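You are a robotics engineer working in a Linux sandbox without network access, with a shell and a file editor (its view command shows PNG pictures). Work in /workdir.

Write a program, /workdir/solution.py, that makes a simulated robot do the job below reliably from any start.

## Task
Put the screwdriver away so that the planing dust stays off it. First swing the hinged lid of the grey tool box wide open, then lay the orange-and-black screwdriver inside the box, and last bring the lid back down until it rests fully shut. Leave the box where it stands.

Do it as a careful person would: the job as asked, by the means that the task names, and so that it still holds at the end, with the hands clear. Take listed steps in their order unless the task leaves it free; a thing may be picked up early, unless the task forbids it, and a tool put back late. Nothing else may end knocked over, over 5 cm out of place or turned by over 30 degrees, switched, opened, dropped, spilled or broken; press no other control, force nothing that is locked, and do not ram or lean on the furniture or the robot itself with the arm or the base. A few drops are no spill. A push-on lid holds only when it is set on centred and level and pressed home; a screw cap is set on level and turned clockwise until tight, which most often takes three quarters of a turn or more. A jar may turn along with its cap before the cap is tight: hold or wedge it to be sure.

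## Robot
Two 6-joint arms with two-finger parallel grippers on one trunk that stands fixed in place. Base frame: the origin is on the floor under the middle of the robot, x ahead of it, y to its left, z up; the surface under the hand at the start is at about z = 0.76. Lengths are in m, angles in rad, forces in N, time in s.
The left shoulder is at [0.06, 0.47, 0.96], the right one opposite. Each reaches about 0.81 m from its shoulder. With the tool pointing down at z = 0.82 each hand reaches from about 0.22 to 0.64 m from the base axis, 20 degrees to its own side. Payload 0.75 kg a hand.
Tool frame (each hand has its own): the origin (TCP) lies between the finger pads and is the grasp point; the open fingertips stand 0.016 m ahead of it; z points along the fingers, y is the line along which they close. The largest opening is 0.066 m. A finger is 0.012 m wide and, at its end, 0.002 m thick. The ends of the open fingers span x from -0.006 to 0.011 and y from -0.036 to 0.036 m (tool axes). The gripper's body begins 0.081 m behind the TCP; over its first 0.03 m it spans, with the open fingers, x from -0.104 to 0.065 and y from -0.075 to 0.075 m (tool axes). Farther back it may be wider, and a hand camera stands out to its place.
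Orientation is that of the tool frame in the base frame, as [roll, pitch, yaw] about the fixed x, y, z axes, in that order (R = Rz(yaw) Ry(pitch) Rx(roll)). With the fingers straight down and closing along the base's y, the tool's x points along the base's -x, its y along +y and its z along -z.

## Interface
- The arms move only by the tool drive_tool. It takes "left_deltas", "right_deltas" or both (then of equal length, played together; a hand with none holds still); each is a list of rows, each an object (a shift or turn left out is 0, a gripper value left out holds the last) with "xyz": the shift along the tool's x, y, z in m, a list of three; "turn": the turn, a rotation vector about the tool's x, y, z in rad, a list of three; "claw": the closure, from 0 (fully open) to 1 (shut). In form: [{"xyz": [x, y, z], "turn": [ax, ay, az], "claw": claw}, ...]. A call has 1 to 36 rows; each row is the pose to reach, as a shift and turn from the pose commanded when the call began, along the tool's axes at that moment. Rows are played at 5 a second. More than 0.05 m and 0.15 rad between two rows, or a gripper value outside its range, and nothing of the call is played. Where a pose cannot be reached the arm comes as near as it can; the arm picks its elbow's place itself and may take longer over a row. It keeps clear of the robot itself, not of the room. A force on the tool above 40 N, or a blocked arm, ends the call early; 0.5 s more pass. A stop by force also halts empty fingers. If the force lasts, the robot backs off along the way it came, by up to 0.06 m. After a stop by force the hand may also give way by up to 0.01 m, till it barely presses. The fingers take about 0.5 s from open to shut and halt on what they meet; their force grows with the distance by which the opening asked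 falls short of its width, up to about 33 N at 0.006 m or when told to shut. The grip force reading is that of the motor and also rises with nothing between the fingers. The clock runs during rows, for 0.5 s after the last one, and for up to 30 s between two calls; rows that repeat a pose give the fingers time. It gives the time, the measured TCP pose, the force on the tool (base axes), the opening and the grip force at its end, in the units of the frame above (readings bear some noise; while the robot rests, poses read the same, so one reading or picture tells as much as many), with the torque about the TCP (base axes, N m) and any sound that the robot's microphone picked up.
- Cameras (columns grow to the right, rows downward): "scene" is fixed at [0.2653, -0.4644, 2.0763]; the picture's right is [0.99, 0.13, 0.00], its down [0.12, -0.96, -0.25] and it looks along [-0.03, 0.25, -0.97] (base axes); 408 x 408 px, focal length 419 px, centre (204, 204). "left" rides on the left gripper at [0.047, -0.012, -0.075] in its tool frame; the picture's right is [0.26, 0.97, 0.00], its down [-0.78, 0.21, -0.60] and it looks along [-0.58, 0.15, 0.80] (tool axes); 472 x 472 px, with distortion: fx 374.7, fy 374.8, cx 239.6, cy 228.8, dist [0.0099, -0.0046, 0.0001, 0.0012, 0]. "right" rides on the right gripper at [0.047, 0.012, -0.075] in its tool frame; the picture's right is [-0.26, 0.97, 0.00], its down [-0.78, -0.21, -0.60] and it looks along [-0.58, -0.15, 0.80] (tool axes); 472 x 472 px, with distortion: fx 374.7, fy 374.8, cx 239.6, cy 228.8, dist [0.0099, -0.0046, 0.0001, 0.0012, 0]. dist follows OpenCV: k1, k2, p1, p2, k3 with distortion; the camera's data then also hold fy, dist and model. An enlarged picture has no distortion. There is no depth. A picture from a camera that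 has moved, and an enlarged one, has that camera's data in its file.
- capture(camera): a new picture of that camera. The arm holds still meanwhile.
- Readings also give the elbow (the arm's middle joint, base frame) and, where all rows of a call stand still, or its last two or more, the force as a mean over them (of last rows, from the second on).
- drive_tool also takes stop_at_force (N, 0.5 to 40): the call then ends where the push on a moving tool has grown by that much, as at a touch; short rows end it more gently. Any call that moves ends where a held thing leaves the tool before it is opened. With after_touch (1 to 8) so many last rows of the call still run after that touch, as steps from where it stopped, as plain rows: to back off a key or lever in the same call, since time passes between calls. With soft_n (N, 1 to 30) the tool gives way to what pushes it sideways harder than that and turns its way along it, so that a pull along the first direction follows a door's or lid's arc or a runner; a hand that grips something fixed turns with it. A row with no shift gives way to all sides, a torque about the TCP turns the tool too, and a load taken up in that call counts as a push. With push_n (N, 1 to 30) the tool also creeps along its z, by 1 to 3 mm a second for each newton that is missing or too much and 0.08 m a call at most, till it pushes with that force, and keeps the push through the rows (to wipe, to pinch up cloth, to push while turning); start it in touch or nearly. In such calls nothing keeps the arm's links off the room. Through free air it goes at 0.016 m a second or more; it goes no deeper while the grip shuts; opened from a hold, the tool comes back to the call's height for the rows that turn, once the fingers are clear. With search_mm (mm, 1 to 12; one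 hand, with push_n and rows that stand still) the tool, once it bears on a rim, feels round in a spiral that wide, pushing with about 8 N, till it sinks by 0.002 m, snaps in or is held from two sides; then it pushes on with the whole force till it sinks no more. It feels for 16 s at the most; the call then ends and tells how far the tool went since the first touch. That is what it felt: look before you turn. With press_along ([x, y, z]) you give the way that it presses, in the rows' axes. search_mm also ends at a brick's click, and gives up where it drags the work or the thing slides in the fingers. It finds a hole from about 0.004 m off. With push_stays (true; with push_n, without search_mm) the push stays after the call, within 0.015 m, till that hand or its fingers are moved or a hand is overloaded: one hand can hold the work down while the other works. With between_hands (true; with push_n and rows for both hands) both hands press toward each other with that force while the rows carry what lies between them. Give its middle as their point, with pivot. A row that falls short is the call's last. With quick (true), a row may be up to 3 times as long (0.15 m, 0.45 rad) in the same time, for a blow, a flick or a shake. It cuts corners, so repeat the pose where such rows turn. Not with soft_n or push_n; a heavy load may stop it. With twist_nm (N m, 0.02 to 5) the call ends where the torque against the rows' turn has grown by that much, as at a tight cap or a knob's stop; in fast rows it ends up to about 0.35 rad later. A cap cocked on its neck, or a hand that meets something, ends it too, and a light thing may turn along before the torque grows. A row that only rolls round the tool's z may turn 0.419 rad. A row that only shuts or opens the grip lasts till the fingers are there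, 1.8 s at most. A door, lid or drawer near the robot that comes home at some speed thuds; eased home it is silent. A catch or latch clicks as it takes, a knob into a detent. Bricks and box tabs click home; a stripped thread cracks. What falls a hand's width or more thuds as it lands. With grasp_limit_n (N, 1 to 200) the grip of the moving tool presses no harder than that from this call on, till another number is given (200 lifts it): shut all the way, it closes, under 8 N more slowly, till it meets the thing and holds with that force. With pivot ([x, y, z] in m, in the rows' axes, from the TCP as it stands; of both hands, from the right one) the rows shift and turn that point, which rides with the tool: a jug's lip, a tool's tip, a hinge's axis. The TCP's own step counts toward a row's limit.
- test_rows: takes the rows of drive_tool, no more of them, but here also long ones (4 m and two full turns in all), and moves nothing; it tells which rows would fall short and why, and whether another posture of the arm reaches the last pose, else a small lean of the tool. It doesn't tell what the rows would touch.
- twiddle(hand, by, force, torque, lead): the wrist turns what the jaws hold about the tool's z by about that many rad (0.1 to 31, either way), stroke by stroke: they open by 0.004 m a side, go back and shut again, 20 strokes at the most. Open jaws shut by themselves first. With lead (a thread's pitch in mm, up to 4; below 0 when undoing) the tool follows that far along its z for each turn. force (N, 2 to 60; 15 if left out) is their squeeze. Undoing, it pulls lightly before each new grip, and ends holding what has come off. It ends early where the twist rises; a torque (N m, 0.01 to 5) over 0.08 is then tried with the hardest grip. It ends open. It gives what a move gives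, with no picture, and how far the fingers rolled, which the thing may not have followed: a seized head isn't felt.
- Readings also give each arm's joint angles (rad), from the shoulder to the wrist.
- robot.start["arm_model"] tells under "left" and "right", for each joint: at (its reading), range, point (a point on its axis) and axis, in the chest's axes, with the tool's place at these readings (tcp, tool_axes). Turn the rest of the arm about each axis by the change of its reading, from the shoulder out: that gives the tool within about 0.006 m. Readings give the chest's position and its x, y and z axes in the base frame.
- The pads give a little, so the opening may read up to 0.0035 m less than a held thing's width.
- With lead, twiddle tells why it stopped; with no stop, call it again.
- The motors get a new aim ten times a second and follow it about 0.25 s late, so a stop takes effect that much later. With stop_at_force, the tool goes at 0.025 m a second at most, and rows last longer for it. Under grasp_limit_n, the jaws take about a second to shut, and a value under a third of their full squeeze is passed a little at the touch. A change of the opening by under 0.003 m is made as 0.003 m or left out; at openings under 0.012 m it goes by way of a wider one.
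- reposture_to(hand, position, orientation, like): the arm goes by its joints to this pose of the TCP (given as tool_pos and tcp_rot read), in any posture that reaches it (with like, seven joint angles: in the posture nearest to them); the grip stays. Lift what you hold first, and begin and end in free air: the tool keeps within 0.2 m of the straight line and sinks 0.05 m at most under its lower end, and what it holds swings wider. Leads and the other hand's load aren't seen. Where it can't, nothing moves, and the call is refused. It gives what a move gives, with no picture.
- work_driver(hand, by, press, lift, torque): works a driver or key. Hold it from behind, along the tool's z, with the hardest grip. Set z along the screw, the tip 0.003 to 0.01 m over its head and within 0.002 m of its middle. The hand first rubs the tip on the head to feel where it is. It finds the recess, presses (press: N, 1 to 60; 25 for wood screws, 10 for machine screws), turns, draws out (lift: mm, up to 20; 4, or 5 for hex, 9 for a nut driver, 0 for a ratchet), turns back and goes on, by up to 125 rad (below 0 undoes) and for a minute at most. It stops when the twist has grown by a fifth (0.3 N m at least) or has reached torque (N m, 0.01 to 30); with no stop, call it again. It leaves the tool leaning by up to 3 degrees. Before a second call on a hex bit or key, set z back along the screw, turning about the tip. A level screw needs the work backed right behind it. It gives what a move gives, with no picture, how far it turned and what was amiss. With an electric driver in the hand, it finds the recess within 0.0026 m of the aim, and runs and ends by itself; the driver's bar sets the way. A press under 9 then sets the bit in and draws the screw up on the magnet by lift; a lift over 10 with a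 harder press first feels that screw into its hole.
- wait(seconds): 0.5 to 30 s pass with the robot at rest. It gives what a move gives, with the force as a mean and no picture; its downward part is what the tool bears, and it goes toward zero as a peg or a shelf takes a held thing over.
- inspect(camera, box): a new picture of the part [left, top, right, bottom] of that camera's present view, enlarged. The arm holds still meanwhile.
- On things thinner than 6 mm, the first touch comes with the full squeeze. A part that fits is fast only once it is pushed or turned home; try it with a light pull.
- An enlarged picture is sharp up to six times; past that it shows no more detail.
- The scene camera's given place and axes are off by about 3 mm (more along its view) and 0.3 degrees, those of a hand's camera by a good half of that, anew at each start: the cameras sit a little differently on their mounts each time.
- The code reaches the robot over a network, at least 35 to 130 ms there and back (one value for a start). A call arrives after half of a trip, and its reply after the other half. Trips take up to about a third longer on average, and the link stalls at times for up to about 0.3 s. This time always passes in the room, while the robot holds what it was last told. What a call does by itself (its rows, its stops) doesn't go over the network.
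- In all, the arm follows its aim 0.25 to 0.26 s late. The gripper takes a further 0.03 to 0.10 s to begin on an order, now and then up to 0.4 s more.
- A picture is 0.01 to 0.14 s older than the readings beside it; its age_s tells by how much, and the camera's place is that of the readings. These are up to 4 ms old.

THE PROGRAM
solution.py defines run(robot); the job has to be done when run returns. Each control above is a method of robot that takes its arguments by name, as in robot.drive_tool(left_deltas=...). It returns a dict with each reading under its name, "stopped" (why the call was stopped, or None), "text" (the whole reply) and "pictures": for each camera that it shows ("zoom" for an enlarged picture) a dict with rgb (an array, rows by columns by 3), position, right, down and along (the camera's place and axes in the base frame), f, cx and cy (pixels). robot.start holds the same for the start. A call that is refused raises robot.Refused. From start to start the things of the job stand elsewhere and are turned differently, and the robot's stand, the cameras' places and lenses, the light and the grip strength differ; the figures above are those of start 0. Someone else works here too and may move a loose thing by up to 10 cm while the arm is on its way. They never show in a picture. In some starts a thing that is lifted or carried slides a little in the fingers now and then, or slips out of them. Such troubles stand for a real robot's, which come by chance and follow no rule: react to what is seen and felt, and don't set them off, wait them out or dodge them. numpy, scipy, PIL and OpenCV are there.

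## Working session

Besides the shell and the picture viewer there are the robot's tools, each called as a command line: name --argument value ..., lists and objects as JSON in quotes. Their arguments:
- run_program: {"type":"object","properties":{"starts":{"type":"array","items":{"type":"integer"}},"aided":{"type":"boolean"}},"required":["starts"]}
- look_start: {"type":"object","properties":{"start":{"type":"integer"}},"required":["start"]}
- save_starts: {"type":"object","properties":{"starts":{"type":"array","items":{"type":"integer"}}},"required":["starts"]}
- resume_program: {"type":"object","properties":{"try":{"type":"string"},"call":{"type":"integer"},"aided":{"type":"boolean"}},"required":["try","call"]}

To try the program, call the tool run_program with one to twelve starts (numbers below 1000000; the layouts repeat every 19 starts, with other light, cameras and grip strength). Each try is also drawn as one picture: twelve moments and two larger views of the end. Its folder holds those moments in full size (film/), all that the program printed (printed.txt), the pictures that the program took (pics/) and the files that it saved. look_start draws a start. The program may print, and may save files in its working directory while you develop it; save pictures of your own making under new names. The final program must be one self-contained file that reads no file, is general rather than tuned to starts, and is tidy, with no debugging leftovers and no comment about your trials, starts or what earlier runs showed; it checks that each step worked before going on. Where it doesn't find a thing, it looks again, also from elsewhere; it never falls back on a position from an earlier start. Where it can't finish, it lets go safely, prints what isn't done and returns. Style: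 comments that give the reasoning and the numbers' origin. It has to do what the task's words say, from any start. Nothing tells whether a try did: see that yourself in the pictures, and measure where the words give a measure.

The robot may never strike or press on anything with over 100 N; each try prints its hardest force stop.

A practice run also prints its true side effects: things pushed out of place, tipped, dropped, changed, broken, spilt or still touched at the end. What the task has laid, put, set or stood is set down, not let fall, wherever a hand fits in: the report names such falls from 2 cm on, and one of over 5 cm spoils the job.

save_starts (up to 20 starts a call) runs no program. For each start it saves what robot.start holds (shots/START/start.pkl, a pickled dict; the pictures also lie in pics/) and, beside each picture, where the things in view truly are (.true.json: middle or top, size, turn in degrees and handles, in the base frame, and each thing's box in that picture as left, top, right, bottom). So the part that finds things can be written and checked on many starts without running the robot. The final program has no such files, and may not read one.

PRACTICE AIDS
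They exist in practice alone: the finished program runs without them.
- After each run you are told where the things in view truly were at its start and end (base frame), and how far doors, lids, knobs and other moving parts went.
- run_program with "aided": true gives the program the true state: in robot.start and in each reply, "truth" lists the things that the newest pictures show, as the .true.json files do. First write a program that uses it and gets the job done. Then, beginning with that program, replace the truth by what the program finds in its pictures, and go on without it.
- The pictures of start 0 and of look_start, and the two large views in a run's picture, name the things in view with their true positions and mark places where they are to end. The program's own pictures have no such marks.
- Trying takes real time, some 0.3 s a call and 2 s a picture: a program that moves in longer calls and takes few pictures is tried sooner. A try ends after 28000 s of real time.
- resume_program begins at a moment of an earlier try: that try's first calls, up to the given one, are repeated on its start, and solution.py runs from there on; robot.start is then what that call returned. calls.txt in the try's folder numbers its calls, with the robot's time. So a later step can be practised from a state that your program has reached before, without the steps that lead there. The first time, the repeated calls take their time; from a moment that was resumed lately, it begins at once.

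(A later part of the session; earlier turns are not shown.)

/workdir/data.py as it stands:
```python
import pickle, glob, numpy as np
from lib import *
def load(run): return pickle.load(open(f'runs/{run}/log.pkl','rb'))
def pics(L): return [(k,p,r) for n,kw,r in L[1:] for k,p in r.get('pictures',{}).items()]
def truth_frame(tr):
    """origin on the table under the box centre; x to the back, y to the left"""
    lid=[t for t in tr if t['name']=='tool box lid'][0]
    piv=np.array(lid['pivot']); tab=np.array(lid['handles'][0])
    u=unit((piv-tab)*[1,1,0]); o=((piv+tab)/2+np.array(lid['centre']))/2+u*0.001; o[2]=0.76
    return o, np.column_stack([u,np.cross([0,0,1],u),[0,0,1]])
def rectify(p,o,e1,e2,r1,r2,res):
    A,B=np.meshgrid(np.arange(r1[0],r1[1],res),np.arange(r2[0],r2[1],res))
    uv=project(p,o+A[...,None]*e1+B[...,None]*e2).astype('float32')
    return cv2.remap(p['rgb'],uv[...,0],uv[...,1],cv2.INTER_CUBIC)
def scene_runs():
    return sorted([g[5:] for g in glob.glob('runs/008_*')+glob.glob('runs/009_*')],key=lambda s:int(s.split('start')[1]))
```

View /workdir/view/m.png

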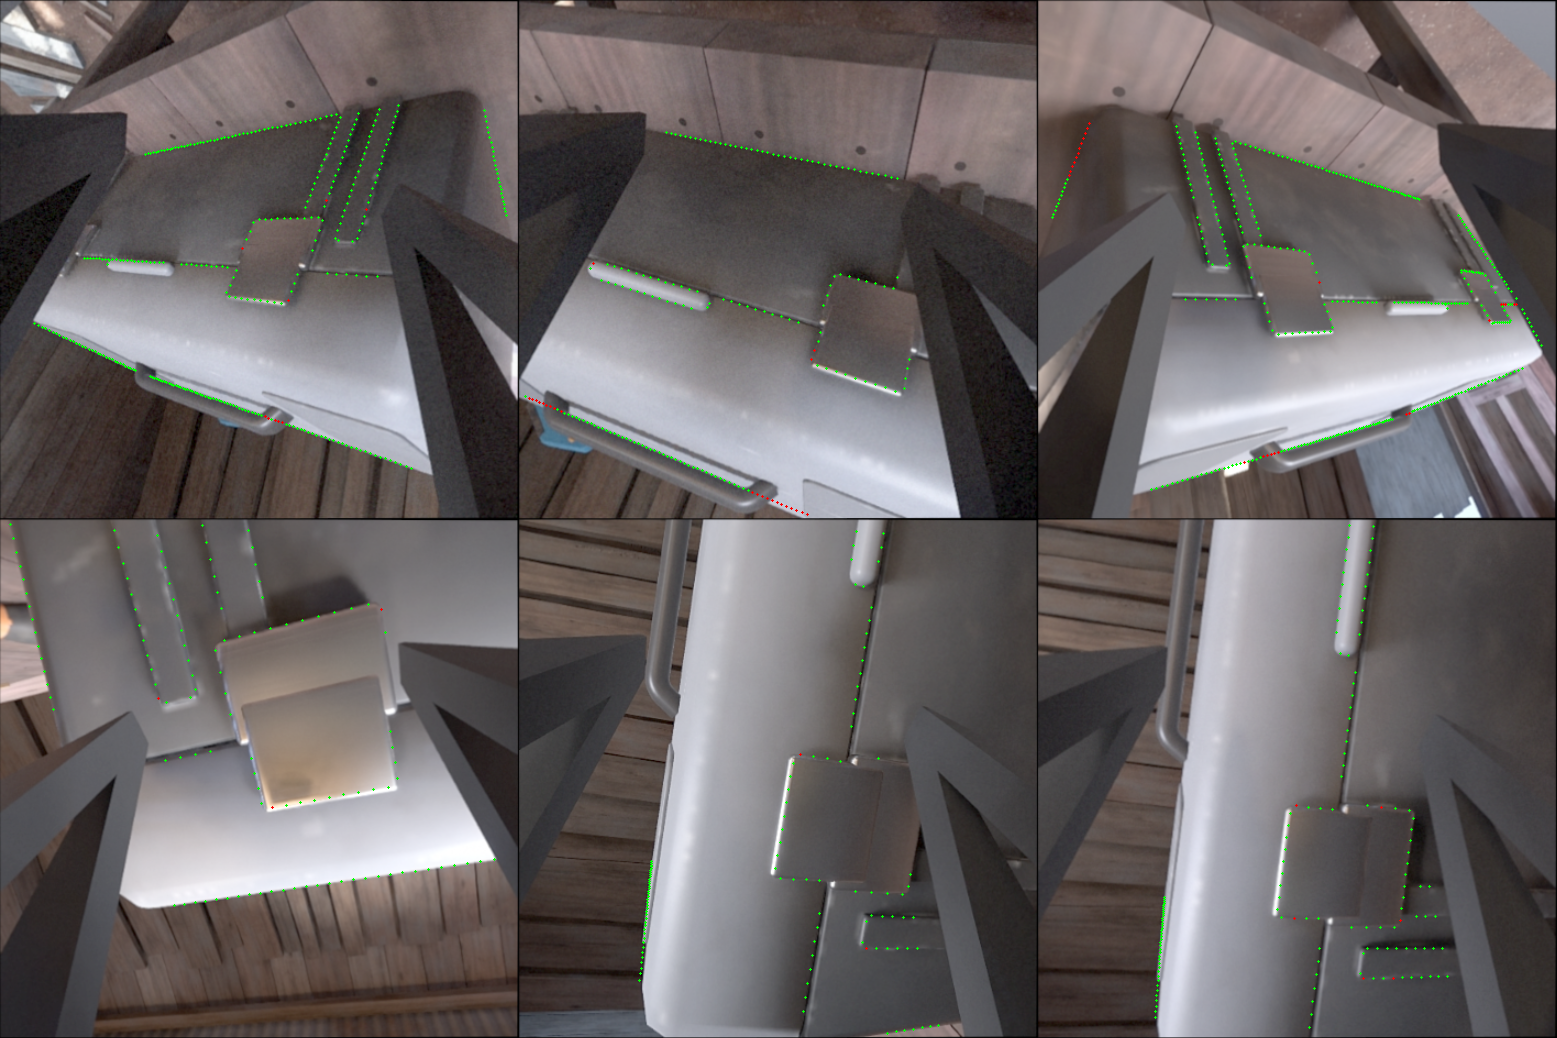

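```bash
cd /workdir; ls; cat lib.py
```

```text
ba.py
ba2.py
ba2m.pkl
ba2x.pkl
ba3.py
data.py
exp1.py
exp2.py
exp3.py
exp4.py
exp5.py
exp6.py
hand.py
lib.py
model.pkl
mont.py
pics
runs
shots
solution.py
start0
t1.py
t1x.pkl
view
vis0.py
vis1.py
import pickle
import numpy as np
import cv2
from scipy.spatial.transform import Rotation as Rot
np.set_printoptions(precision=4, suppress=True, linewidth=200)

def unit(v):
    v = np.asarray(v, float)
    return v / np.linalg.norm(v)

def rotv(v):
    return Rot.from_rotvec(v).as_matrix()

def frame(z, y):
    z = unit(z); y = np.asarray(y, float); y = unit(y - z * (y @ z))
    return np.column_stack([np.cross(y, z), y, z])

def project(p, P):
    d = np.asarray(P, float) - p['position']
    z = d @ p['along']
    return np.stack([p['cx'] + p['f']*(d@p['right'])/z, p['cy'] + p.get('fy', p['f'])*(d@p['down'])/z], -1)

class Kin:
    def __init__(self, model, chest=(0, 0, 0.96)):
        idx = [0, 1, 3, 4, 5, 6]
        self.idx = idx
        self.at = np.array(model['at'])[idx]
        self.lo, self.hi = np.array(model['range'])[idx].T
        self.pt = np.array(model['point'])[idx] + chest
        self.ax = np.array([unit(model['axis'][i]) for i in idx])
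        self.tcp = np.array(model['tcp']) + chest
        U, _, Vt = np.linalg.svd(np.array(model['tool_axes']).T)
        self.R0 = U @ Vt
    def fk(self, q):
        R = np.eye(3); t = np.zeros(3); pts = []; axs = []
        for i in range(6):
            pts.append(R @ self.pt[i] + t); axs.append(R @ self.ax[i])
            Ri = rotv(self.ax[i] * (q[i] - self.at[i]))
            t = t + R @ (self.pt[i] - Ri @ self.pt[i]); R = R @ Ri
        return R @ self.tcp + t, R @ self.R0, np.array(pts), np.array(axs)
    def ik(self, p, R, q0, n=60):
        q = np.array(q0, float)
        for _ in range(n):
            pp, RR, pts, axs = self.fk(q)
            e = np.r_[p - pp, 0.3 * Rot.from_matrix(R @ RR.T).as_rotvec()]
            if np.linalg.norm(e) < 1e-4: break
            J = np.r_[np.cross(axs, pp - pts).T, 0.3 * axs.T]
            dq = J.T @ np.linalg.solve(J @ J.T + 1e-4 * np.eye(6), e)
            q = np.clip(q + dq * min(1, 0.4 / np.abs(dq).max()), self.lo, self.hi)
        return q, np.linalg.norm(e)

class Arm:
    def __init__(self, bot, side):
        self.bot, self.side = bot, side
        self.kin = Kin(bot.robot.start['arm_model'][side])
    @property
    def p(self): return np.array(self.bot.last[self.side + '_tool_pos'])
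    @property
    def R(self): return Rot.from_euler('xyz', self.bot.last[self.side + '_tcp_rot']).as_matrix()
    @property
    def F(self): return np.array(self.bot.last[self.side + '_force'])
    @property
    def gap(self): return self.bot.last[self.side + '_finger_gap']
    @property
    def q(self): return np.array(self.bot.last[self.side + '_joint angles'])[self.kin.idx]
    def path(self, poses, step=0.03, turn=0.12, claw=None, hold=0, **kw):
        p0, R0 = self.p, self.R
        dense = []; pa, Ra = p0, R0
        for pb, Rb in poses:
            rv = Rot.from_matrix(Ra.T @ Rb).as_rotvec()
            n = max(1, int(np.ceil(max(np.linalg.norm(pb - pa) / step, np.linalg.norm(rv) / turn))))
            for k in range(1, n + 1):
                dense.append((pa + (pb - pa) * k / n, Ra @ rotv(rv * k / n)))
            pa, Ra = pb, Rb
        dense += [dense[-1]] * hold
        pa, Ra = p0, R0
        for i in range(0, len(dense), 36):
            part = dense[i:i + 36]
            rows = [{'xyz': (Ra.T @ (p - pa)).tolist(), 'turn': Rot.from_matrix(Ra.T @ R).as_rotvec().tolist()} for p, R in part]
            if claw is not None:
                for r in rows: r['claw'] = claw
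            r = self.bot.call('drive_tool', **{self.side + '_deltas': rows}, **kw)
            if r['stopped']: break
            pa, Ra = part[-1]
        return r
    def go(self, p, R=None, **kw):
        return self.path([(np.asarray(p, float), self.R if R is None else R)], **kw)
    def grip(self, claw, **kw):
        return self.bot.call('drive_tool', **{self.side + '_deltas': [{'claw': claw}] * 2}, **kw)
    def repose(self, p, R, like=None):
        kw = {}
        if like is not None: kw['like'] = [float(v) for v in np.insert(like, 2, 0.0)]
        return self.bot.call('reposture_to', hand=self.side, position=[float(v) for v in p], orientation=Rot.from_matrix(R).as_euler('xyz').tolist(), **kw)
    def say(self, tag=''):
        print(tag, self.side, 't', self.bot.last['time_s'], 'p', self.p, 'z', self.R[:, 2].round(3), 'F', self.F, 'gap', self.gap, 'q', self.q.round(2), self.bot.last['stopped'] or '')

class Bot:
    def __init__(self, robot):
        self.robot = robot
        self.last = dict(robot.start)
        self.log = []
        self.left, self.right = Arm(self, 'left'), Arm(self, 'right')
    def call(self, name, **kw):
        r = getattr(self.robot, name)(**kw)
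        self.last.update(r)
        self.log.append((name, kw, r))
        return r
    def thing(self, name):
        for _, _, r in reversed([(0, 0, self.robot.start)] + self.log):
            for t in r.get('truth') or []:
                if t['name'] == name: return t
    def dump(self):
        pickle.dump([('start', {}, self.robot.start)] + self.log, open('log.pkl', 'wb'))

class Cmd(Arm):
    """keeps the commanded pose"""
    def __init__(self, bot, side):
        super().__init__(bot, side); self.sync()
    def sync(self):
        self.cp, self.cR = self.p, self.R
    def path(self, poses, step=0.03, turn=0.12, claw=None, hold=0, **kw):
        dense = []; pa, Ra = self.cp, self.cR
        for pb, Rb in poses:
            rv = Rot.from_matrix(Ra.T @ Rb).as_rotvec()
            n = max(1, int(np.ceil(max(np.linalg.norm(pb - pa) / step, np.linalg.norm(rv) / turn))))
            for k in range(1, n + 1):
                dense.append((pa + (pb - pa) * k / n, Ra @ rotv(rv * k / n)))
            pa, Ra = pb, Rb
        dense += [dense[-1]] * hold
        for i in range(0, len(dense), 36):
            part = dense[i:i + 36]
            pa, Ra = self.cp, self.cR
            rows = [{'xyz': (Ra.T @ (p - pa)).tolist(), 'turn': Rot.from_matrix(Ra.T @ R).as_rotvec().tolist()} for p, R in part]
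            if claw is not None:
                for r in rows: r['claw'] = claw
            r = self.bot.call('drive_tool', **{self.side + '_deltas': rows}, **kw)
            self.cp, self.cR = part[-1]
            if r['stopped']:
                self.sync(); break
        return r
    def go(self, p, R=None, **kw):
        return self.path([(np.asarray(p, float), self.cR if R is None else R)], **kw)
    def repose(self, p, R, like=None):
        r = super().repose(p, R, like); self.cp, self.cR = np.array(p), R
        return r
    def say(self, tag=''):
        print(tag, self.side[0], 't', self.bot.last['time_s'], 'p', self.p, 'cmd-p', ((self.cp - self.p) * 1000).round(1), 'rot', np.degrees(Rot.from_matrix(self.cR @ self.R.T).as_rotvec()).round(1), 'F', self.F, 'gap', self.gap, 'q', self.q.round(2), (self.bot.last['stopped'] or '')[:110])
```

```bash
cd /workdir; cat vis1.py; cat exp6.py; python3 -c "
import pickle; m=pickle.load(open('model.pkl','rb')); print(m)"
```

```text
from data import *
from scipy import ndimage as ndi
M0=dict(W=.102,L=.2,Wb=.098,Lb=.195,rc=.015,zs=.124,zb=0.001,top=.1825,pz=.1835,rt=.015,tap=0.001,lx=-.110,lyo=.135,lyi=.090,lzt=.147,lzb=.117,bx=-.107,byo=.136,byi=.089,bzb=.096,tx=-.110,tz=.130,tr=.003,ty=.033,px=.065,pyi=.1,pyo=.1815,hz=.203,hr=.009,rxt=-.105,rxb=-.102,ryo=.157,ryi=.146,r2o=.130,r2i=.119,rzt=.110)
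def segs(m):
    g=type('g',(),m); S=[]
    def add(name,A,B,n,r=0,bright=(0,0,0),w=1,lim=.12): S.append((A,B,n,r,bright,w,lim,name))
    F=(-1,0,0); U=(0,0,1)
    for y0,y1 in ((-.18,-.145),(-.08,-.04),(.04,.08),(.145,.18)): add('seam',(-g.W,y0,g.zs),(-g.W,y1,g.zs),F,bright=U,w=1.5)
    add('bot',(-g.Wb,-.11,g.zb),(-g.Wb,.11,g.zb),F,bright=(0,0,-1),w=.5)
    add('tabb',(g.tx+g.tr,-.027,g.tz),(g.tx+g.tr,.027,g.tz),(-.5,0,-1),g.tr,bright=(.5,0,1),w=1.5,lim=.2)
    add('tabt',(-g.W,-.027,g.tz+g.tr),(-g.W,.027,g.tz+g.tr),(-1,0,1),bright=(-1,0,-1),lim=.7)
    for s in (1,-1):
        Y=(0,s,0)
        add('tabe',(g.tx+g.tr,s*(g.ty-g.tr),g.tz-.0015),(g.tx+g.tr,s*(g.ty-g.tr),g.tz+.0015),(-.5,s,0),g.tr,bright=(0,-s,0),w=2,lim=.6)
        add('seame',(-.08,s*g.L,g.zs),(.08,s*g.L,g.zs),Y,bright=U)
        add('bote',(-.08,s*g.Lb,g.zb),(.08,s*g.Lb,g.zb),Y,bright=(0,0,-1),w=.5)
        add('latch',(g.lx,s*(g.lyi+.003),g.lzt),(g.lx,s*(g.lyo-.003),g.lzt),F)
        add('latch',(g.bx,s*(g.byi+.003),g.bzb),(g.bx,s*(g.byo-.003),g.bzb),F)
        for y in (g.lyi,g.lyo): add('latch',(g.lx,s*y,.128),(g.lx,s*y,g.lzt-.002),F,w=2)
        for y in (g.byi,g.byo): add('latch',(g.bx,s*y,g.bzb+.002),(g.bx,s*y,.114),F,w=2)
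        rx=lambda z:g.rxb+(g.rxt-g.rxb)*z/.11
        for y,z in ((g.ryo,.105),(g.ryi,.105),(g.r2o,.085),(g.r2i,.085)): add('rib',(rx(.015),s*y,.015),(rx(z),s*y,z),F,w=.4,lim=.4)
        add('ribt',(g.rxt,s*(g.ryo-.002),g.rzt),(g.rxt,s*(g.ryi+.002),g.rzt),F,lim=.4)
        for x in (-g.px,g.px): add('panel',(x,s*(g.pyi+.01),g.pz),(x,s*(g.pyo-.01),g.pz),U,lim=.15)
        for y in (g.pyi,g.pyo): add('panel',(-.054,s*y,g.pz),(.054,s*y,g.pz),U,lim=.15)
        add('sil',(s*(g.W-g.rt-g.tap),-.175,g.top-g.rt),(s*(g.W-g.rt-g.tap),.175,g.top-g.rt),(s,0,1),g.rt,lim=.72,w=.7)
        add('sil',(-.075,s*(g.L-g.rt-g.tap),g.top-g.rt),(.075,s*(g.L-g.rt-g.tap),g.top-g.rt),(0,s,1),g.rt,lim=.72)
        for t in (1,-1):
            add('corner',(t*(g.Wb-g.rc),s*(g.Lb-g.rc),.01),(t*(g.W-g.rc),s*(g.L-g.rc),.118),(t,s,0),g.rc,lim=.72,w=.7)
            add('corner',(t*(g.W-g.rc),s*(g.L-g.rc),.128),(t*(g.W-g.rc-g.tap),s*(g.L-g.rc-g.tap),.165),(t,s,0),g.rc,lim=.72)
    return S
NK=[max(2,int(np.linalg.norm(np.subtract(s[1],s[0]))/0.004)) for s in segs(M0)]
class Model:
    def __init__(s,m):
        S=segs(m); rep=lambda j:np.repeat(np.array([e[j] for e in S],float),NK,0)
        A,B=rep(0),rep(1); f=np.concatenate([np.linspace(0,1,k) for k in NK])[:,None]
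        s.P=A+f*(B-A); s.T=(B-A)/np.linalg.norm(B-A,axis=1)[:,None]; s.N=rep(2); s.N/=np.linalg.norm(s.N,axis=1)[:,None]
        s.r,s.br,s.w,s.lim=rep(3),rep(4),rep(5),rep(6); s.name=np.repeat([e[7] for e in S],NK)
    def at(s,c):
        v=c-s.P; full=v/np.linalg.norm(v,axis=1)[:,None]; v=v-s.T*(v*s.T).sum(1)[:,None]; d=np.linalg.norm(v,axis=1); v/=d[:,None]
        w=np.cross(s.T,v); w*=np.sign((w*s.N).sum(1))[:,None]; k=np.minimum(s.r/d,.9)[:,None]; e=w*np.sqrt(1-k*k)+v*k
        vis=np.where(s.r>0,(e*s.N).sum(1),(full*s.N).sum(1))>s.lim
        vis&=~(np.char.startswith(s.name,'tab')&(c[0]>-.11))
        return s.P+e*s.r[:,None],vis
def undist(p):
    if 'dist' not in p: return p['rgb']
    K=np.array([[p['f'],0,p['cx']-.5],[0,p['fy'],p['cy']-.5],[0,0,1]])
    return cv2.undistort(p['rgb'],K,p['dist'])
def finger_mask(side,shape,gap):
    m=np.zeros(shape[:2],'uint8')
    if side in('left','right'):
        polys=([(0,92),(120,92),(124,140),(0,320)],[(342,195),(356,160),(472,212),(472,472),(390,472)]) if gap>.06 else ([(0,130),(240,130),(472,200),(472,472),(0,472)],)
        for poly in polys:
            poly=np.array(poly)
            if side=='right': poly=np.c_[479-poly[:,0],poly[:,1]]; poly[poly[:,0]<10,0]=0
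            cv2.fillPoly(m,[poly.astype('int32')],1)
        m=cv2.dilate(m,np.ones((13,13)))
    m[:4]=m[-4:]=1; m[:,:4]=m[:,-4:]=1
    return m>0
class View:
    def __init__(s,side,p,o,Rb,gap=.066):
        s.side,s.p=side,p; s.rgb=undist(p); s.mask=finger_mask(side,s.rgb.shape,gap)
        s.g=np.log(s.rgb.astype('float32').mean(2)+15)
        s.grad={k:[ndi.gaussian_filter(s.g,k,order=o_)*k**.5*~s.mask for o_ in((0,1),(1,0))] for k in (1.2,2.5)}
        U,_,Vt=np.linalg.svd(np.column_stack([p['right'],p['down'],p['along']]))
        s.R0=Rb.T@U@Vt; s.c0=Rb.T@(p['position']-o); s.x=np.zeros(6)
        s.piv=s.c0+s.R0@np.array([0,-.015,.088]) if side!='scene' else s.c0
        s.sig=np.r_[[.009]*3,[.06]*3] if side!='scene' else np.r_[[.004]*3,[.006]*3]
    def pose(s,x=None):
        x=s.x if x is None else x; Q=rotv(x[3:])
        return s.piv+Q@(s.c0-s.piv)+x[:3],Q@s.R0
    def proj(s,X,x=None):
        c,R=s.pose(x); Y=(X-c)@R; z=np.maximum(Y[...,2:],1e-3); p=s.p
        return np.array([p['cx'],p['cy']])-.5+Y[...,:2]/z*[p['f'],p.get('fy',p['f'])]
    def geom(s,M,x):
        c,R=s.pose(x); X,vis=M.at(c); uv=s.proj(X,x); t=s.proj(X+M.T*1e-3,x)-uv; ln=np.linalg.norm(t,axis=1)+1e-9; t/=ln[:,None]; n=np.c_[-t[:,1],t[:,0]]
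        pol=np.sign(((s.proj(X+M.br*1e-3,x)-uv)*n).sum(1))*(np.abs(M.br).sum(1)>0)
        vis&=((X-c)@R)[:,2]>.03
        return X,uv,t,n,pol,vis,M.w*np.clip(ln*4/8,.15,1.5)
    def step(s,M,x,rng,k=1.2):
        X,uv,t,n,pol,vis,w=s.geom(M,x); h=s.g.shape[0]
        iu=np.clip(uv,0,h-1).astype(int); vis&=~s.mask[iu[:,1],iu[:,0]]
        idx=np.flatnonzero(vis); X,uv,t,n,pol,w=X[idx],uv[idx],t[idx],n[idx],pol[idx],w[idx]
        off=np.linspace(-rng,rng,17); al=np.array([-3,0,3])
        Q=(uv[:,None,None]+n[:,None,None]*off[None,:,None,None]+t[:,None,None]*al[None,None,:,None]).astype('float32').reshape(len(uv),-1,2)
        gx,gy=[cv2.remap(g,Q,None,cv2.INTER_LINEAR).reshape(len(uv),17,3).mean(2) for g in s.grad[k]]
        G=gx*n[:,:1]+gy*n[:,1:]; G=np.where(pol[:,None]==0,np.abs(G),G*pol[:,None]); C=np.abs(gx*t[:,:1]+gy*t[:,1:])
        G=np.maximum(G-C,0); j=(G*np.exp(-.7*(off/rng)**2)).argmax(1); st=G[np.arange(len(j)),j]
        q=st/(st+.015)*((j>0)&(j<16)); d=off[j]
        return idx,X,uv+n*d[:,None],n,d,q,w
    def refine(s,M,x,sched=((14,2.5),(9,2.5),(6,2.5),(4,1.2),(3,1.2),(3,1.2))):
        for rng,k in sched:
            idx,X,tg,n,d,q,w=s.step(M,x,rng,k)
            if len(idx)<10: return x,-1e3
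            J=np.stack([((s.proj(X,x+e*1e-5)-s.proj(X,x))*n).sum(1)/1e-5 for e in np.eye(6)],1); dx=np.zeros(6)
            for _ in range(4):
                r=d-J@dx; W=w*q*q/(1+(r/(rng/3))**2)/(rng/2)**2
                dx=np.linalg.solve(J.T@(J*W[:,None])+np.diag(1/s.sig**2),J.T@(W*d)-x/s.sig**2)
            x=x+dx
        idx,X,tg,n,d,q,w=s.hit=s.step(M,x,3)
        s.cov=np.linalg.inv(J.T@(J*W[:,None])+np.diag(1/s.sig**2)); good=q*np.exp(-.5*(d/1.5)**2); s.share=(w*good).sum()/w.sum()
        return x,(w*(good-.15)).sum()-.5*((x/s.sig)**2).sum()
    def coarse(s,M,n=2500,keep=25):
        X,uv,t,nn,pol,vis,w=s.geom(M,np.zeros(6)); h=s.g.shape[0]; vis&=(uv>-80).all(1)&(uv<h+80).all(1)
        gx,gy=s.grad[2.5]; ang=np.arange(24)*np.pi/12; maps=[]
        for a in ang:
            G=np.maximum(gx*np.cos(a)+gy*np.sin(a)-1.5*np.abs(gy*np.cos(a)-gx*np.sin(a)),0); G=cv2.dilate((G/(G+.02)).astype('float32'),np.ones((7,7)))
            maps.append(np.pad(np.where(s.mask,.15,G)[::3,::3],70,constant_values=.15))
        maps=np.array(maps); maps=np.concatenate([maps,np.maximum(maps,np.roll(maps,12,0))*.85]); cand=[]; S=7
        for a in np.radians(np.arange(-10,10.1,2.5)):
          for bx in np.radians([-6,-2,2,6]):
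           for by in np.radians([-6,-2,2,6]):
            for dz in (-.012,0,.012):
                x=np.r_[s.R0[:,2]*dz,s.R0@[bx,by,a]]; X_=X[vis]; uv=s.proj(X_,x); t=s.proj(X_+M.T[vis]*1e-3,x)-uv
                b=(np.round((np.arctan2(t[:,0],-t[:,1])+np.pi*(pol[vis]<0))*12/np.pi).astype(int)%24)+24*(pol[vis]==0)
                iu=np.clip(np.round(uv/3).astype(int)+70,2*S,maps.shape[1]-2*S-1); o=np.arange(-2*S,2*S+1,2)
                sc=np.tensordot(w[vis],maps[b[:,None,None],iu[:,1,None,None]+o[:,None],iu[:,0,None,None]+o],1)
                dist=np.median(((X_-s.c0)@s.R0)[:,2]); i,j=np.unravel_index(sc.argmax(),sc.shape); x[:3]-=s.R0[:,:2]@np.array([o[j],o[i]])*3*dist/s.p['f']
                cand.append((sc.max()-.5*((x/s.sig)**2).sum(),x))
        cand.sort(key=lambda c:-c[0]); fits=[s.refine(M,c[1]) for c in cand[:keep]]
        s.x,s.score=s.refine(M,max(fits,key=lambda f:f[1])[0],((3,1.2),)*2)
    def draw(s,M,k=1.2):
        im=cv2.resize((255*(s.rgb/255.)**.6).astype('uint8'),None,fx=k,fy=k); idx,X,tg,n,d,q,w=s.step(M,s.x,3)
        for u,o in zip(s.proj(X),q*np.exp(-.5*(d/1.5)**2)): cv2.circle(im,tuple(int(round(a)) for a in (u+.5)*k-.5),1,(0,255,0) if o>.25 else (255,0,0),-1)
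        return im
def views(run,scene=False):
    L=load(run); V=[]; last=dict(L[0][2])
    for j,(n,kw,r) in enumerate(L[1:],1):
        last.update(r)
        for k,p in r.get('pictures',{}).items():
            if k in('left','right'):
                v=View(k,p,*truth_frame(r['truth'] if any(t['name']=='tool box lid' for t in r['truth']) else L[0][2]['truth']),gap=last[k+'_finger_gap']); v.tag=f'{run}#{j}'; v.last=dict(last); V.append(v)
    return V
def run(robot):
    b = Bot(robot); L, Rr = Cmd(b, 'left'), Cmd(b, 'right')
    up = np.array([0, 0, 1.0])
    def fr():
        lid = b.thing('tool box lid')
        piv = np.array(lid['pivot']); tab = np.array(lid['handles'][0])
        u = unit((piv - tab) * [1, 1, 0]); o = (piv + tab) / 2; o[2] = 0.76
        return o, u, np.cross(up, u)
    b.call('capture', camera='scene')
    for y, zt in ((-0.14, 0.07), (-0.112, 0.105), (-0.112, 0.138)):
        o, u, a = fr()
        z = unit(u - up * 0.45); R = frame(z, a)
        tip = o - u * 0.1 + a * y + up * zt
        if zt == 0.07: Rr.repose(tip - z * 0.016 - u * 0.04 + up * 0.1, R)
        Rr.go(tip - z * 0.016 - u * 0.04, R, claw=0)
        Rr.go(tip - z * 0.016 - u * 0.02, R, step=0.005)
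        b.call('capture', camera='right')
        for k in range(20):
            Rr.go(Rr.cp + u * 0.002)
            if (fr()[0] - o) @ u > 0.0004 or abs(fr()[1] @ a) > 0.004: break
        t = Rr.p + Rr.R[:, 2] * 0.016 - o
        print('touch at', round(t @ u, 4), round(t @ a, 4), round(t[2], 4), 'box moved', fr()[0] - o)
        Rr.grip(1.0); Rr.say('pinch')
        b.call('capture', camera='right')
        Rr.grip(0.0)
        Rr.go(Rr.cp - u * 0.04)
    b.dump()
{'W': np.float64(0.10375348969435975), 'L': np.float64(0.19998605958847912), 'Wb': np.float64(0.09764672562812331), 'Lb': np.float64(0.19409898897344163), 'rc': np.float64(0.014399620786813297), 'zs': 0.124, 'zb': np.float64(0.0028126832742152424), 'top': np.float64(0.1790486410879881), 'pz': np.float64(0.18106743546035986), 'rt': np.float64(0.013235506648085734), 'tap': np.float64(0.001665335854125269), 'lx': np.float64(-0.10828959213400707), 'lyo': np.float64(0.13220752486915102), 'lyi': np.float64(0.0922479241291064), 'lzt': np.float64(0.14372565043230348), 'lzb': 0.117, 'bx': np.float64(-0.10784227962728343), 'byo': np.float64(0.13523509451865176), 'byi': np.float64(0.08936885228941933), 'bzb': np.float64(0.09380853000814528), 'tx': np.float64(-0.10976694143236211), 'tz': np.float64(0.1295498493956317), 'tr': np.float64(0.004228677874609693), 'ty': np.float64(0.034790433632873714), 'px': np.float64(0.0650132540018458), 'pyi': np.float64(0.09977331133475714), 'pyo': np.float64(0.1805637137800298), 'hz': 0.203, 'hr': 0.009, 'rxt': np.float64(-0.10568744587172473), 'rxb': np.float64(-0.10450337185830873), 'ryo': np.float64(0.15599955969783427), 'ryi': np.float64(0.14427200585458666), 'r2o': np.float64(0.13138086392477796), 'r2i': np.float64(0.11940403172404232), 'rzt': np.float64(0.10672573278230184)}
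```

View /workdir/start0/pics/000_scene.png

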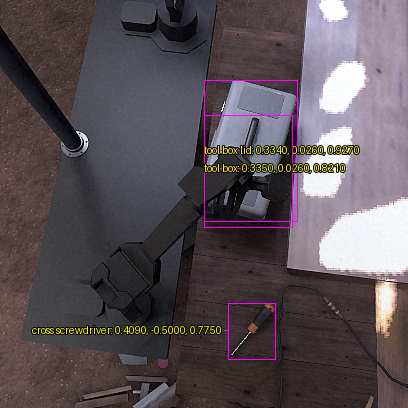

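```bash
cd /workdir; ls runs; cat data.py; cat exp4.py; cat exp5.py; python3 -c "
import pickle
s=pickle.load(open('shots/0/start.pkl','rb'))
print(s.keys()); print(s['arm_model'])
"; cat start0/pics/*.true.json 2>/dev/null | head -50; ls shots/0 shots/0/pics; cat shots/0/pics/000_scene.true.json
```

```text
002_start1
003_start17
003_start3
004_start3
005_start12
005_start3
005_start8
006_start3
006_start8
007_start17
008_start0
008_start1
008_start2
008_start3
008_start4
008_start5
008_start6
008_start7
008_start8
008_start9
009_start10
009_start11
009_start12
009_start13
009_start14
009_start15
009_start16
009_start17
009_start18
010_start17
import pickle, glob, numpy as np
from lib import *
def load(run): return pickle.load(open(f'runs/{run}/log.pkl','rb'))
def pics(L): return [(k,p,r) for n,kw,r in L[1:] for k,p in r.get('pictures',{}).items()]
def truth_frame(tr):
    """origin on the table under the box centre; x to the back, y to the left"""
    lid=[t for t in tr if t['name']=='tool box lid'][0]
    piv=np.array(lid['pivot']); tab=np.array(lid['handles'][0])
    u=unit((piv-tab)*[1,1,0]); o=((piv+tab)/2+np.array(lid['centre']))/2+u*0.001; o[2]=0.76
    return o, np.column_stack([u,np.cross([0,0,1],u),[0,0,1]])
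def rectify(p,o,e1,e2,r1,r2,res):
    A,B=np.meshgrid(np.arange(r1[0],r1[1],res),np.arange(r2[0],r2[1],res))
    uv=project(p,o+A[...,None]*e1+B[...,None]*e2).astype('float32')
    return cv2.remap(p['rgb'],uv[...,0],uv[...,1],cv2.INTER_CUBIC)
def scene_runs():
    return sorted([g[5:] for g in glob.glob('runs/008_*')+glob.glob('runs/009_*')],key=lambda s:int(s.split('start')[1]))
def look_pose(side, cam, target, upv):
    """tool pose that puts the hand camera at cam looking at target; the picture's down follows upv"""
    s = 1 if side == 'left' else -1
    al = unit([-0.58, 0.15 * s, 0.80]); x = unit(np.array([-1., 0, 0]) + al * al[0])
    A = np.column_stack([x, np.cross(al, x), al])
    d = unit(np.array(target) - cam); xv = unit(upv - d * (upv @ d))
    B = np.column_stack([xv, np.cross(d, xv), d])
    R = B @ A.T
    return cam - R @ np.array([0.047, -0.012 * s, -0.075]), R
def run(robot):
    b = Bot(robot); L, Rr = Cmd(b, 'left'), Cmd(b, 'right')
    lid = b.thing('tool box lid')
    piv = np.array(lid['pivot']); tab = np.array(lid['handles'][0]); c = np.array(lid['centre'])
    u = unit((piv - tab) * [1, 1, 0]); up = np.array([0, 0, 1.0]); a = np.cross(up, u)
    o = c * [1, 1, 0]
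    P = lambda x, y, z: o + u * x + a * y + up * z
    views = [(L, P(-0.2, 0.42, 1.0), P(0, 0.18, 0.84), up),
             (L, P(-0.25, 0.25, 0.96), P(-0.1, 0.08, 0.85), up),
             (L, P(-0.27, 0.12, 0.97), P(-0.1, 0.06, 0.85), up),
             (L, P(-0.17, 0.30, 0.95), P(-0.1, 0.1, 0.86), up),
             (L, P(-0.2, 0.45, 1.1), P(0, 0.1, 0.9), up),
             (Rr, P(-0.1, -0.42, 0.98), P(0, -0.18, 0.84), up),
             (Rr, P(-0.25, -0.25, 0.96), P(-0.1, -0.08, 0.85), up),
             (Rr, P(-0.27, -0.05, 0.97), P(-0.1, -0.04, 0.85), up),
             (Rr, P(-0.13, -0.33, 0.94), P(-0.1, -0.1, 0.86), up),
             (Rr, P(0.17, -0.36, 0.98), P(0.1, -0.1, 0.87), up),]
    for A, cam, tg, upv in views:
        p, R = look_pose(A.side, cam, tg, upv)
        try:
            A.repose(p + up * 0.08, R); A.go(p); A.say()
        except robot.Refused as e:
            print('refused', e); continue
        b.call('capture', camera=A.side)
        A.go(p + up * 0.08)
    b.dump()
def run(robot):
    b = Bot(robot); L, Rr = Cmd(b, 'left'), Cmd(b, 'right')
    for A, s in ((L, 1), (Rr, -1)):
        d = np.array([np.cos(1.2), s * np.sin(1.2), 0])
        R = frame([0, 0, -1], np.cross([0, 0, 1], d))
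        A.repose(np.array([0.06, s * 0.47, 1.16]) + d * 0.24, R); A.say()
    lid = b.thing('tool box lid'); sd = b.thing('cross screwdriver')
    p = b.call('capture', camera='scene')['pictures']['scene']
    c = np.array(lid['centre']); a = np.array(lid['axis'])
    for P, h in ((c, 0.25), (c + a * 0.11, 0.14), (c - a * 0.11, 0.14), (np.array(sd['centre']), 0.14)):
        u, v = project(p, P); h = h * p['f'] / ((P - p['position']) @ p['along'])
        u = np.clip(u, h, 408 - h); v = np.clip(v, h, 408 - h)
        b.call('inspect', camera='scene', box=[int(u-h), int(v-h), int(u-h) + int(2*h), int(v-h) + int(2*h)])
    b.dump()
dict_keys(['stopped', 'text', 'time_s', 'left_tool_pos', 'left_tcp_rot', 'left_force', 'left_wrist_torque', 'left_finger_gap', 'left_gripper_force', 'left_joint angles', 'left_elbow', 'right_tool_pos', 'right_tcp_rot', 'right_force', 'right_wrist_torque', 'right_finger_gap', 'right_gripper_force', 'right_joint angles', 'right_elbow', 'chest position', 'chest axes', 'pictures', 'arm_model'])
{'left': {'at': [0.00209, -0.28868, 0.0, 1.41721, -0.00105, 2.02231, 0.00297], 'range': [[-3.05433, 3.05433], [-1.81514, 1.22173], [0.0, 0.0], [0.03491, 3.10669], [-3.05433, 3.05433], [-1.8326, 2.19911], [-3.05433, 3.05433]], 'point': [[0.06, 0.47, -0.0481], [0.06, 0.47, 0.0], [0.06, 0.47, 0.0], [0.0317, 0.4701, 0.3045], [0.2124, 0.4697, 0.3902], [0.3028, 0.4695, 0.433], [0.3018, 0.4696, 0.3282]], 'axis': [[0.0, 0.0, -1.0], [0.0021, 1.0, 0.0], [0.0, 0.0, 0.0], [0.0021, 1.0, 0.0], [-0.9037, 0.0019, -0.4281], [0.0016, 1.0, 0.001], [0.0091, -0.001, 1.0]], 'slides': [False, False, False, False, False, False, False], 'tcp': [0.301, 0.4697, 0.2332], 'tool_axes': [[-1.0, -0.0021, 0.0083], [-0.0021, 1.0, 0.001], [-0.0083, 0.001, -1.0]]}, 'right': {'at': [0.85556, 0.06772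, 0.0, 1.0081, 0.00175, 2.07485, 0.85399], 'range': [[-3.05433, 3.05433], [-1.81514, 1.22173], [0.0, 0.0], [0.03491, 3.10669], [-3.05433, 3.05433], [-1.8326, 2.19911], [-3.05433, 3.05433]], 'point': [[0.06, -0.47, -0.048], [0.06, -0.47, 0.0], [0.06, -0.47, 0.0], [0.1123, -0.4098, 0.2953], [0.2277, -0.277, 0.3903], [0.2854, -0.2105, 0.4378], [0.2846, -0.2111, 0.333]], 'axis': [[0.0, 0.0, 1.0], [-0.755, 0.6558, 0.0], [0.0, 0.0, 0.0], [-0.755, 0.6558, 0.0], [0.5771, 0.6643, 0.475], [-0.7555, 0.6551, 0.0016], [-0.0071, -0.0058, -1.0]], 'slides': [False, False, False, False, False, False, False], 'tcp': [0.284, -0.2117, 0.238], 'tool_axes': [[-1.0, -0.0017, 0.0064], [-0.0017, 1.0, -0.0058], [-0.0063, -0.0058, -1.0]]}}
shots/0:
pics
start.pkl

shots/0/pics:
000_left.json
000_left.png
000_left.true.json
000_right.json
000_right.png
000_right.true.json
000_scene.json
000_scene.png
000_scene.true.json
{"time_s": 0.0, "things": [{"name": "tool box lid", "centre": [0.334, 0.026, 0.927], "handles": [[0.229, 0.044, 0.89]], "moves": "turns", "axis": [0.17, 0.99, 0.0], "pivot": [0.44, 0.008, 0.884], "now": -0.0, "shut_open": [0.0, 105.0], "box": [204, 80, 297, 221]}, {"name": "cross screwdriver", "centre": [0.409, -0.5, 0.775], "size": [0.204, 0.034, 0.031], "yaw": -123.0, "tilt": 0, "foot_top_z": [0.76, 0.791], "handles": [[0.44, -0.453, 0.775]], "box": [228, 303, 275, 359]}, {"name": "tool box", "centre": [0.335, 0.026, 0.821], "size": [0.4, 0.208, 0.123], "yaw": -100.0, "tilt": 0, "foot_top_z": [0.76, 0.883], "box": [204, 115, 292, 227]}]}
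```

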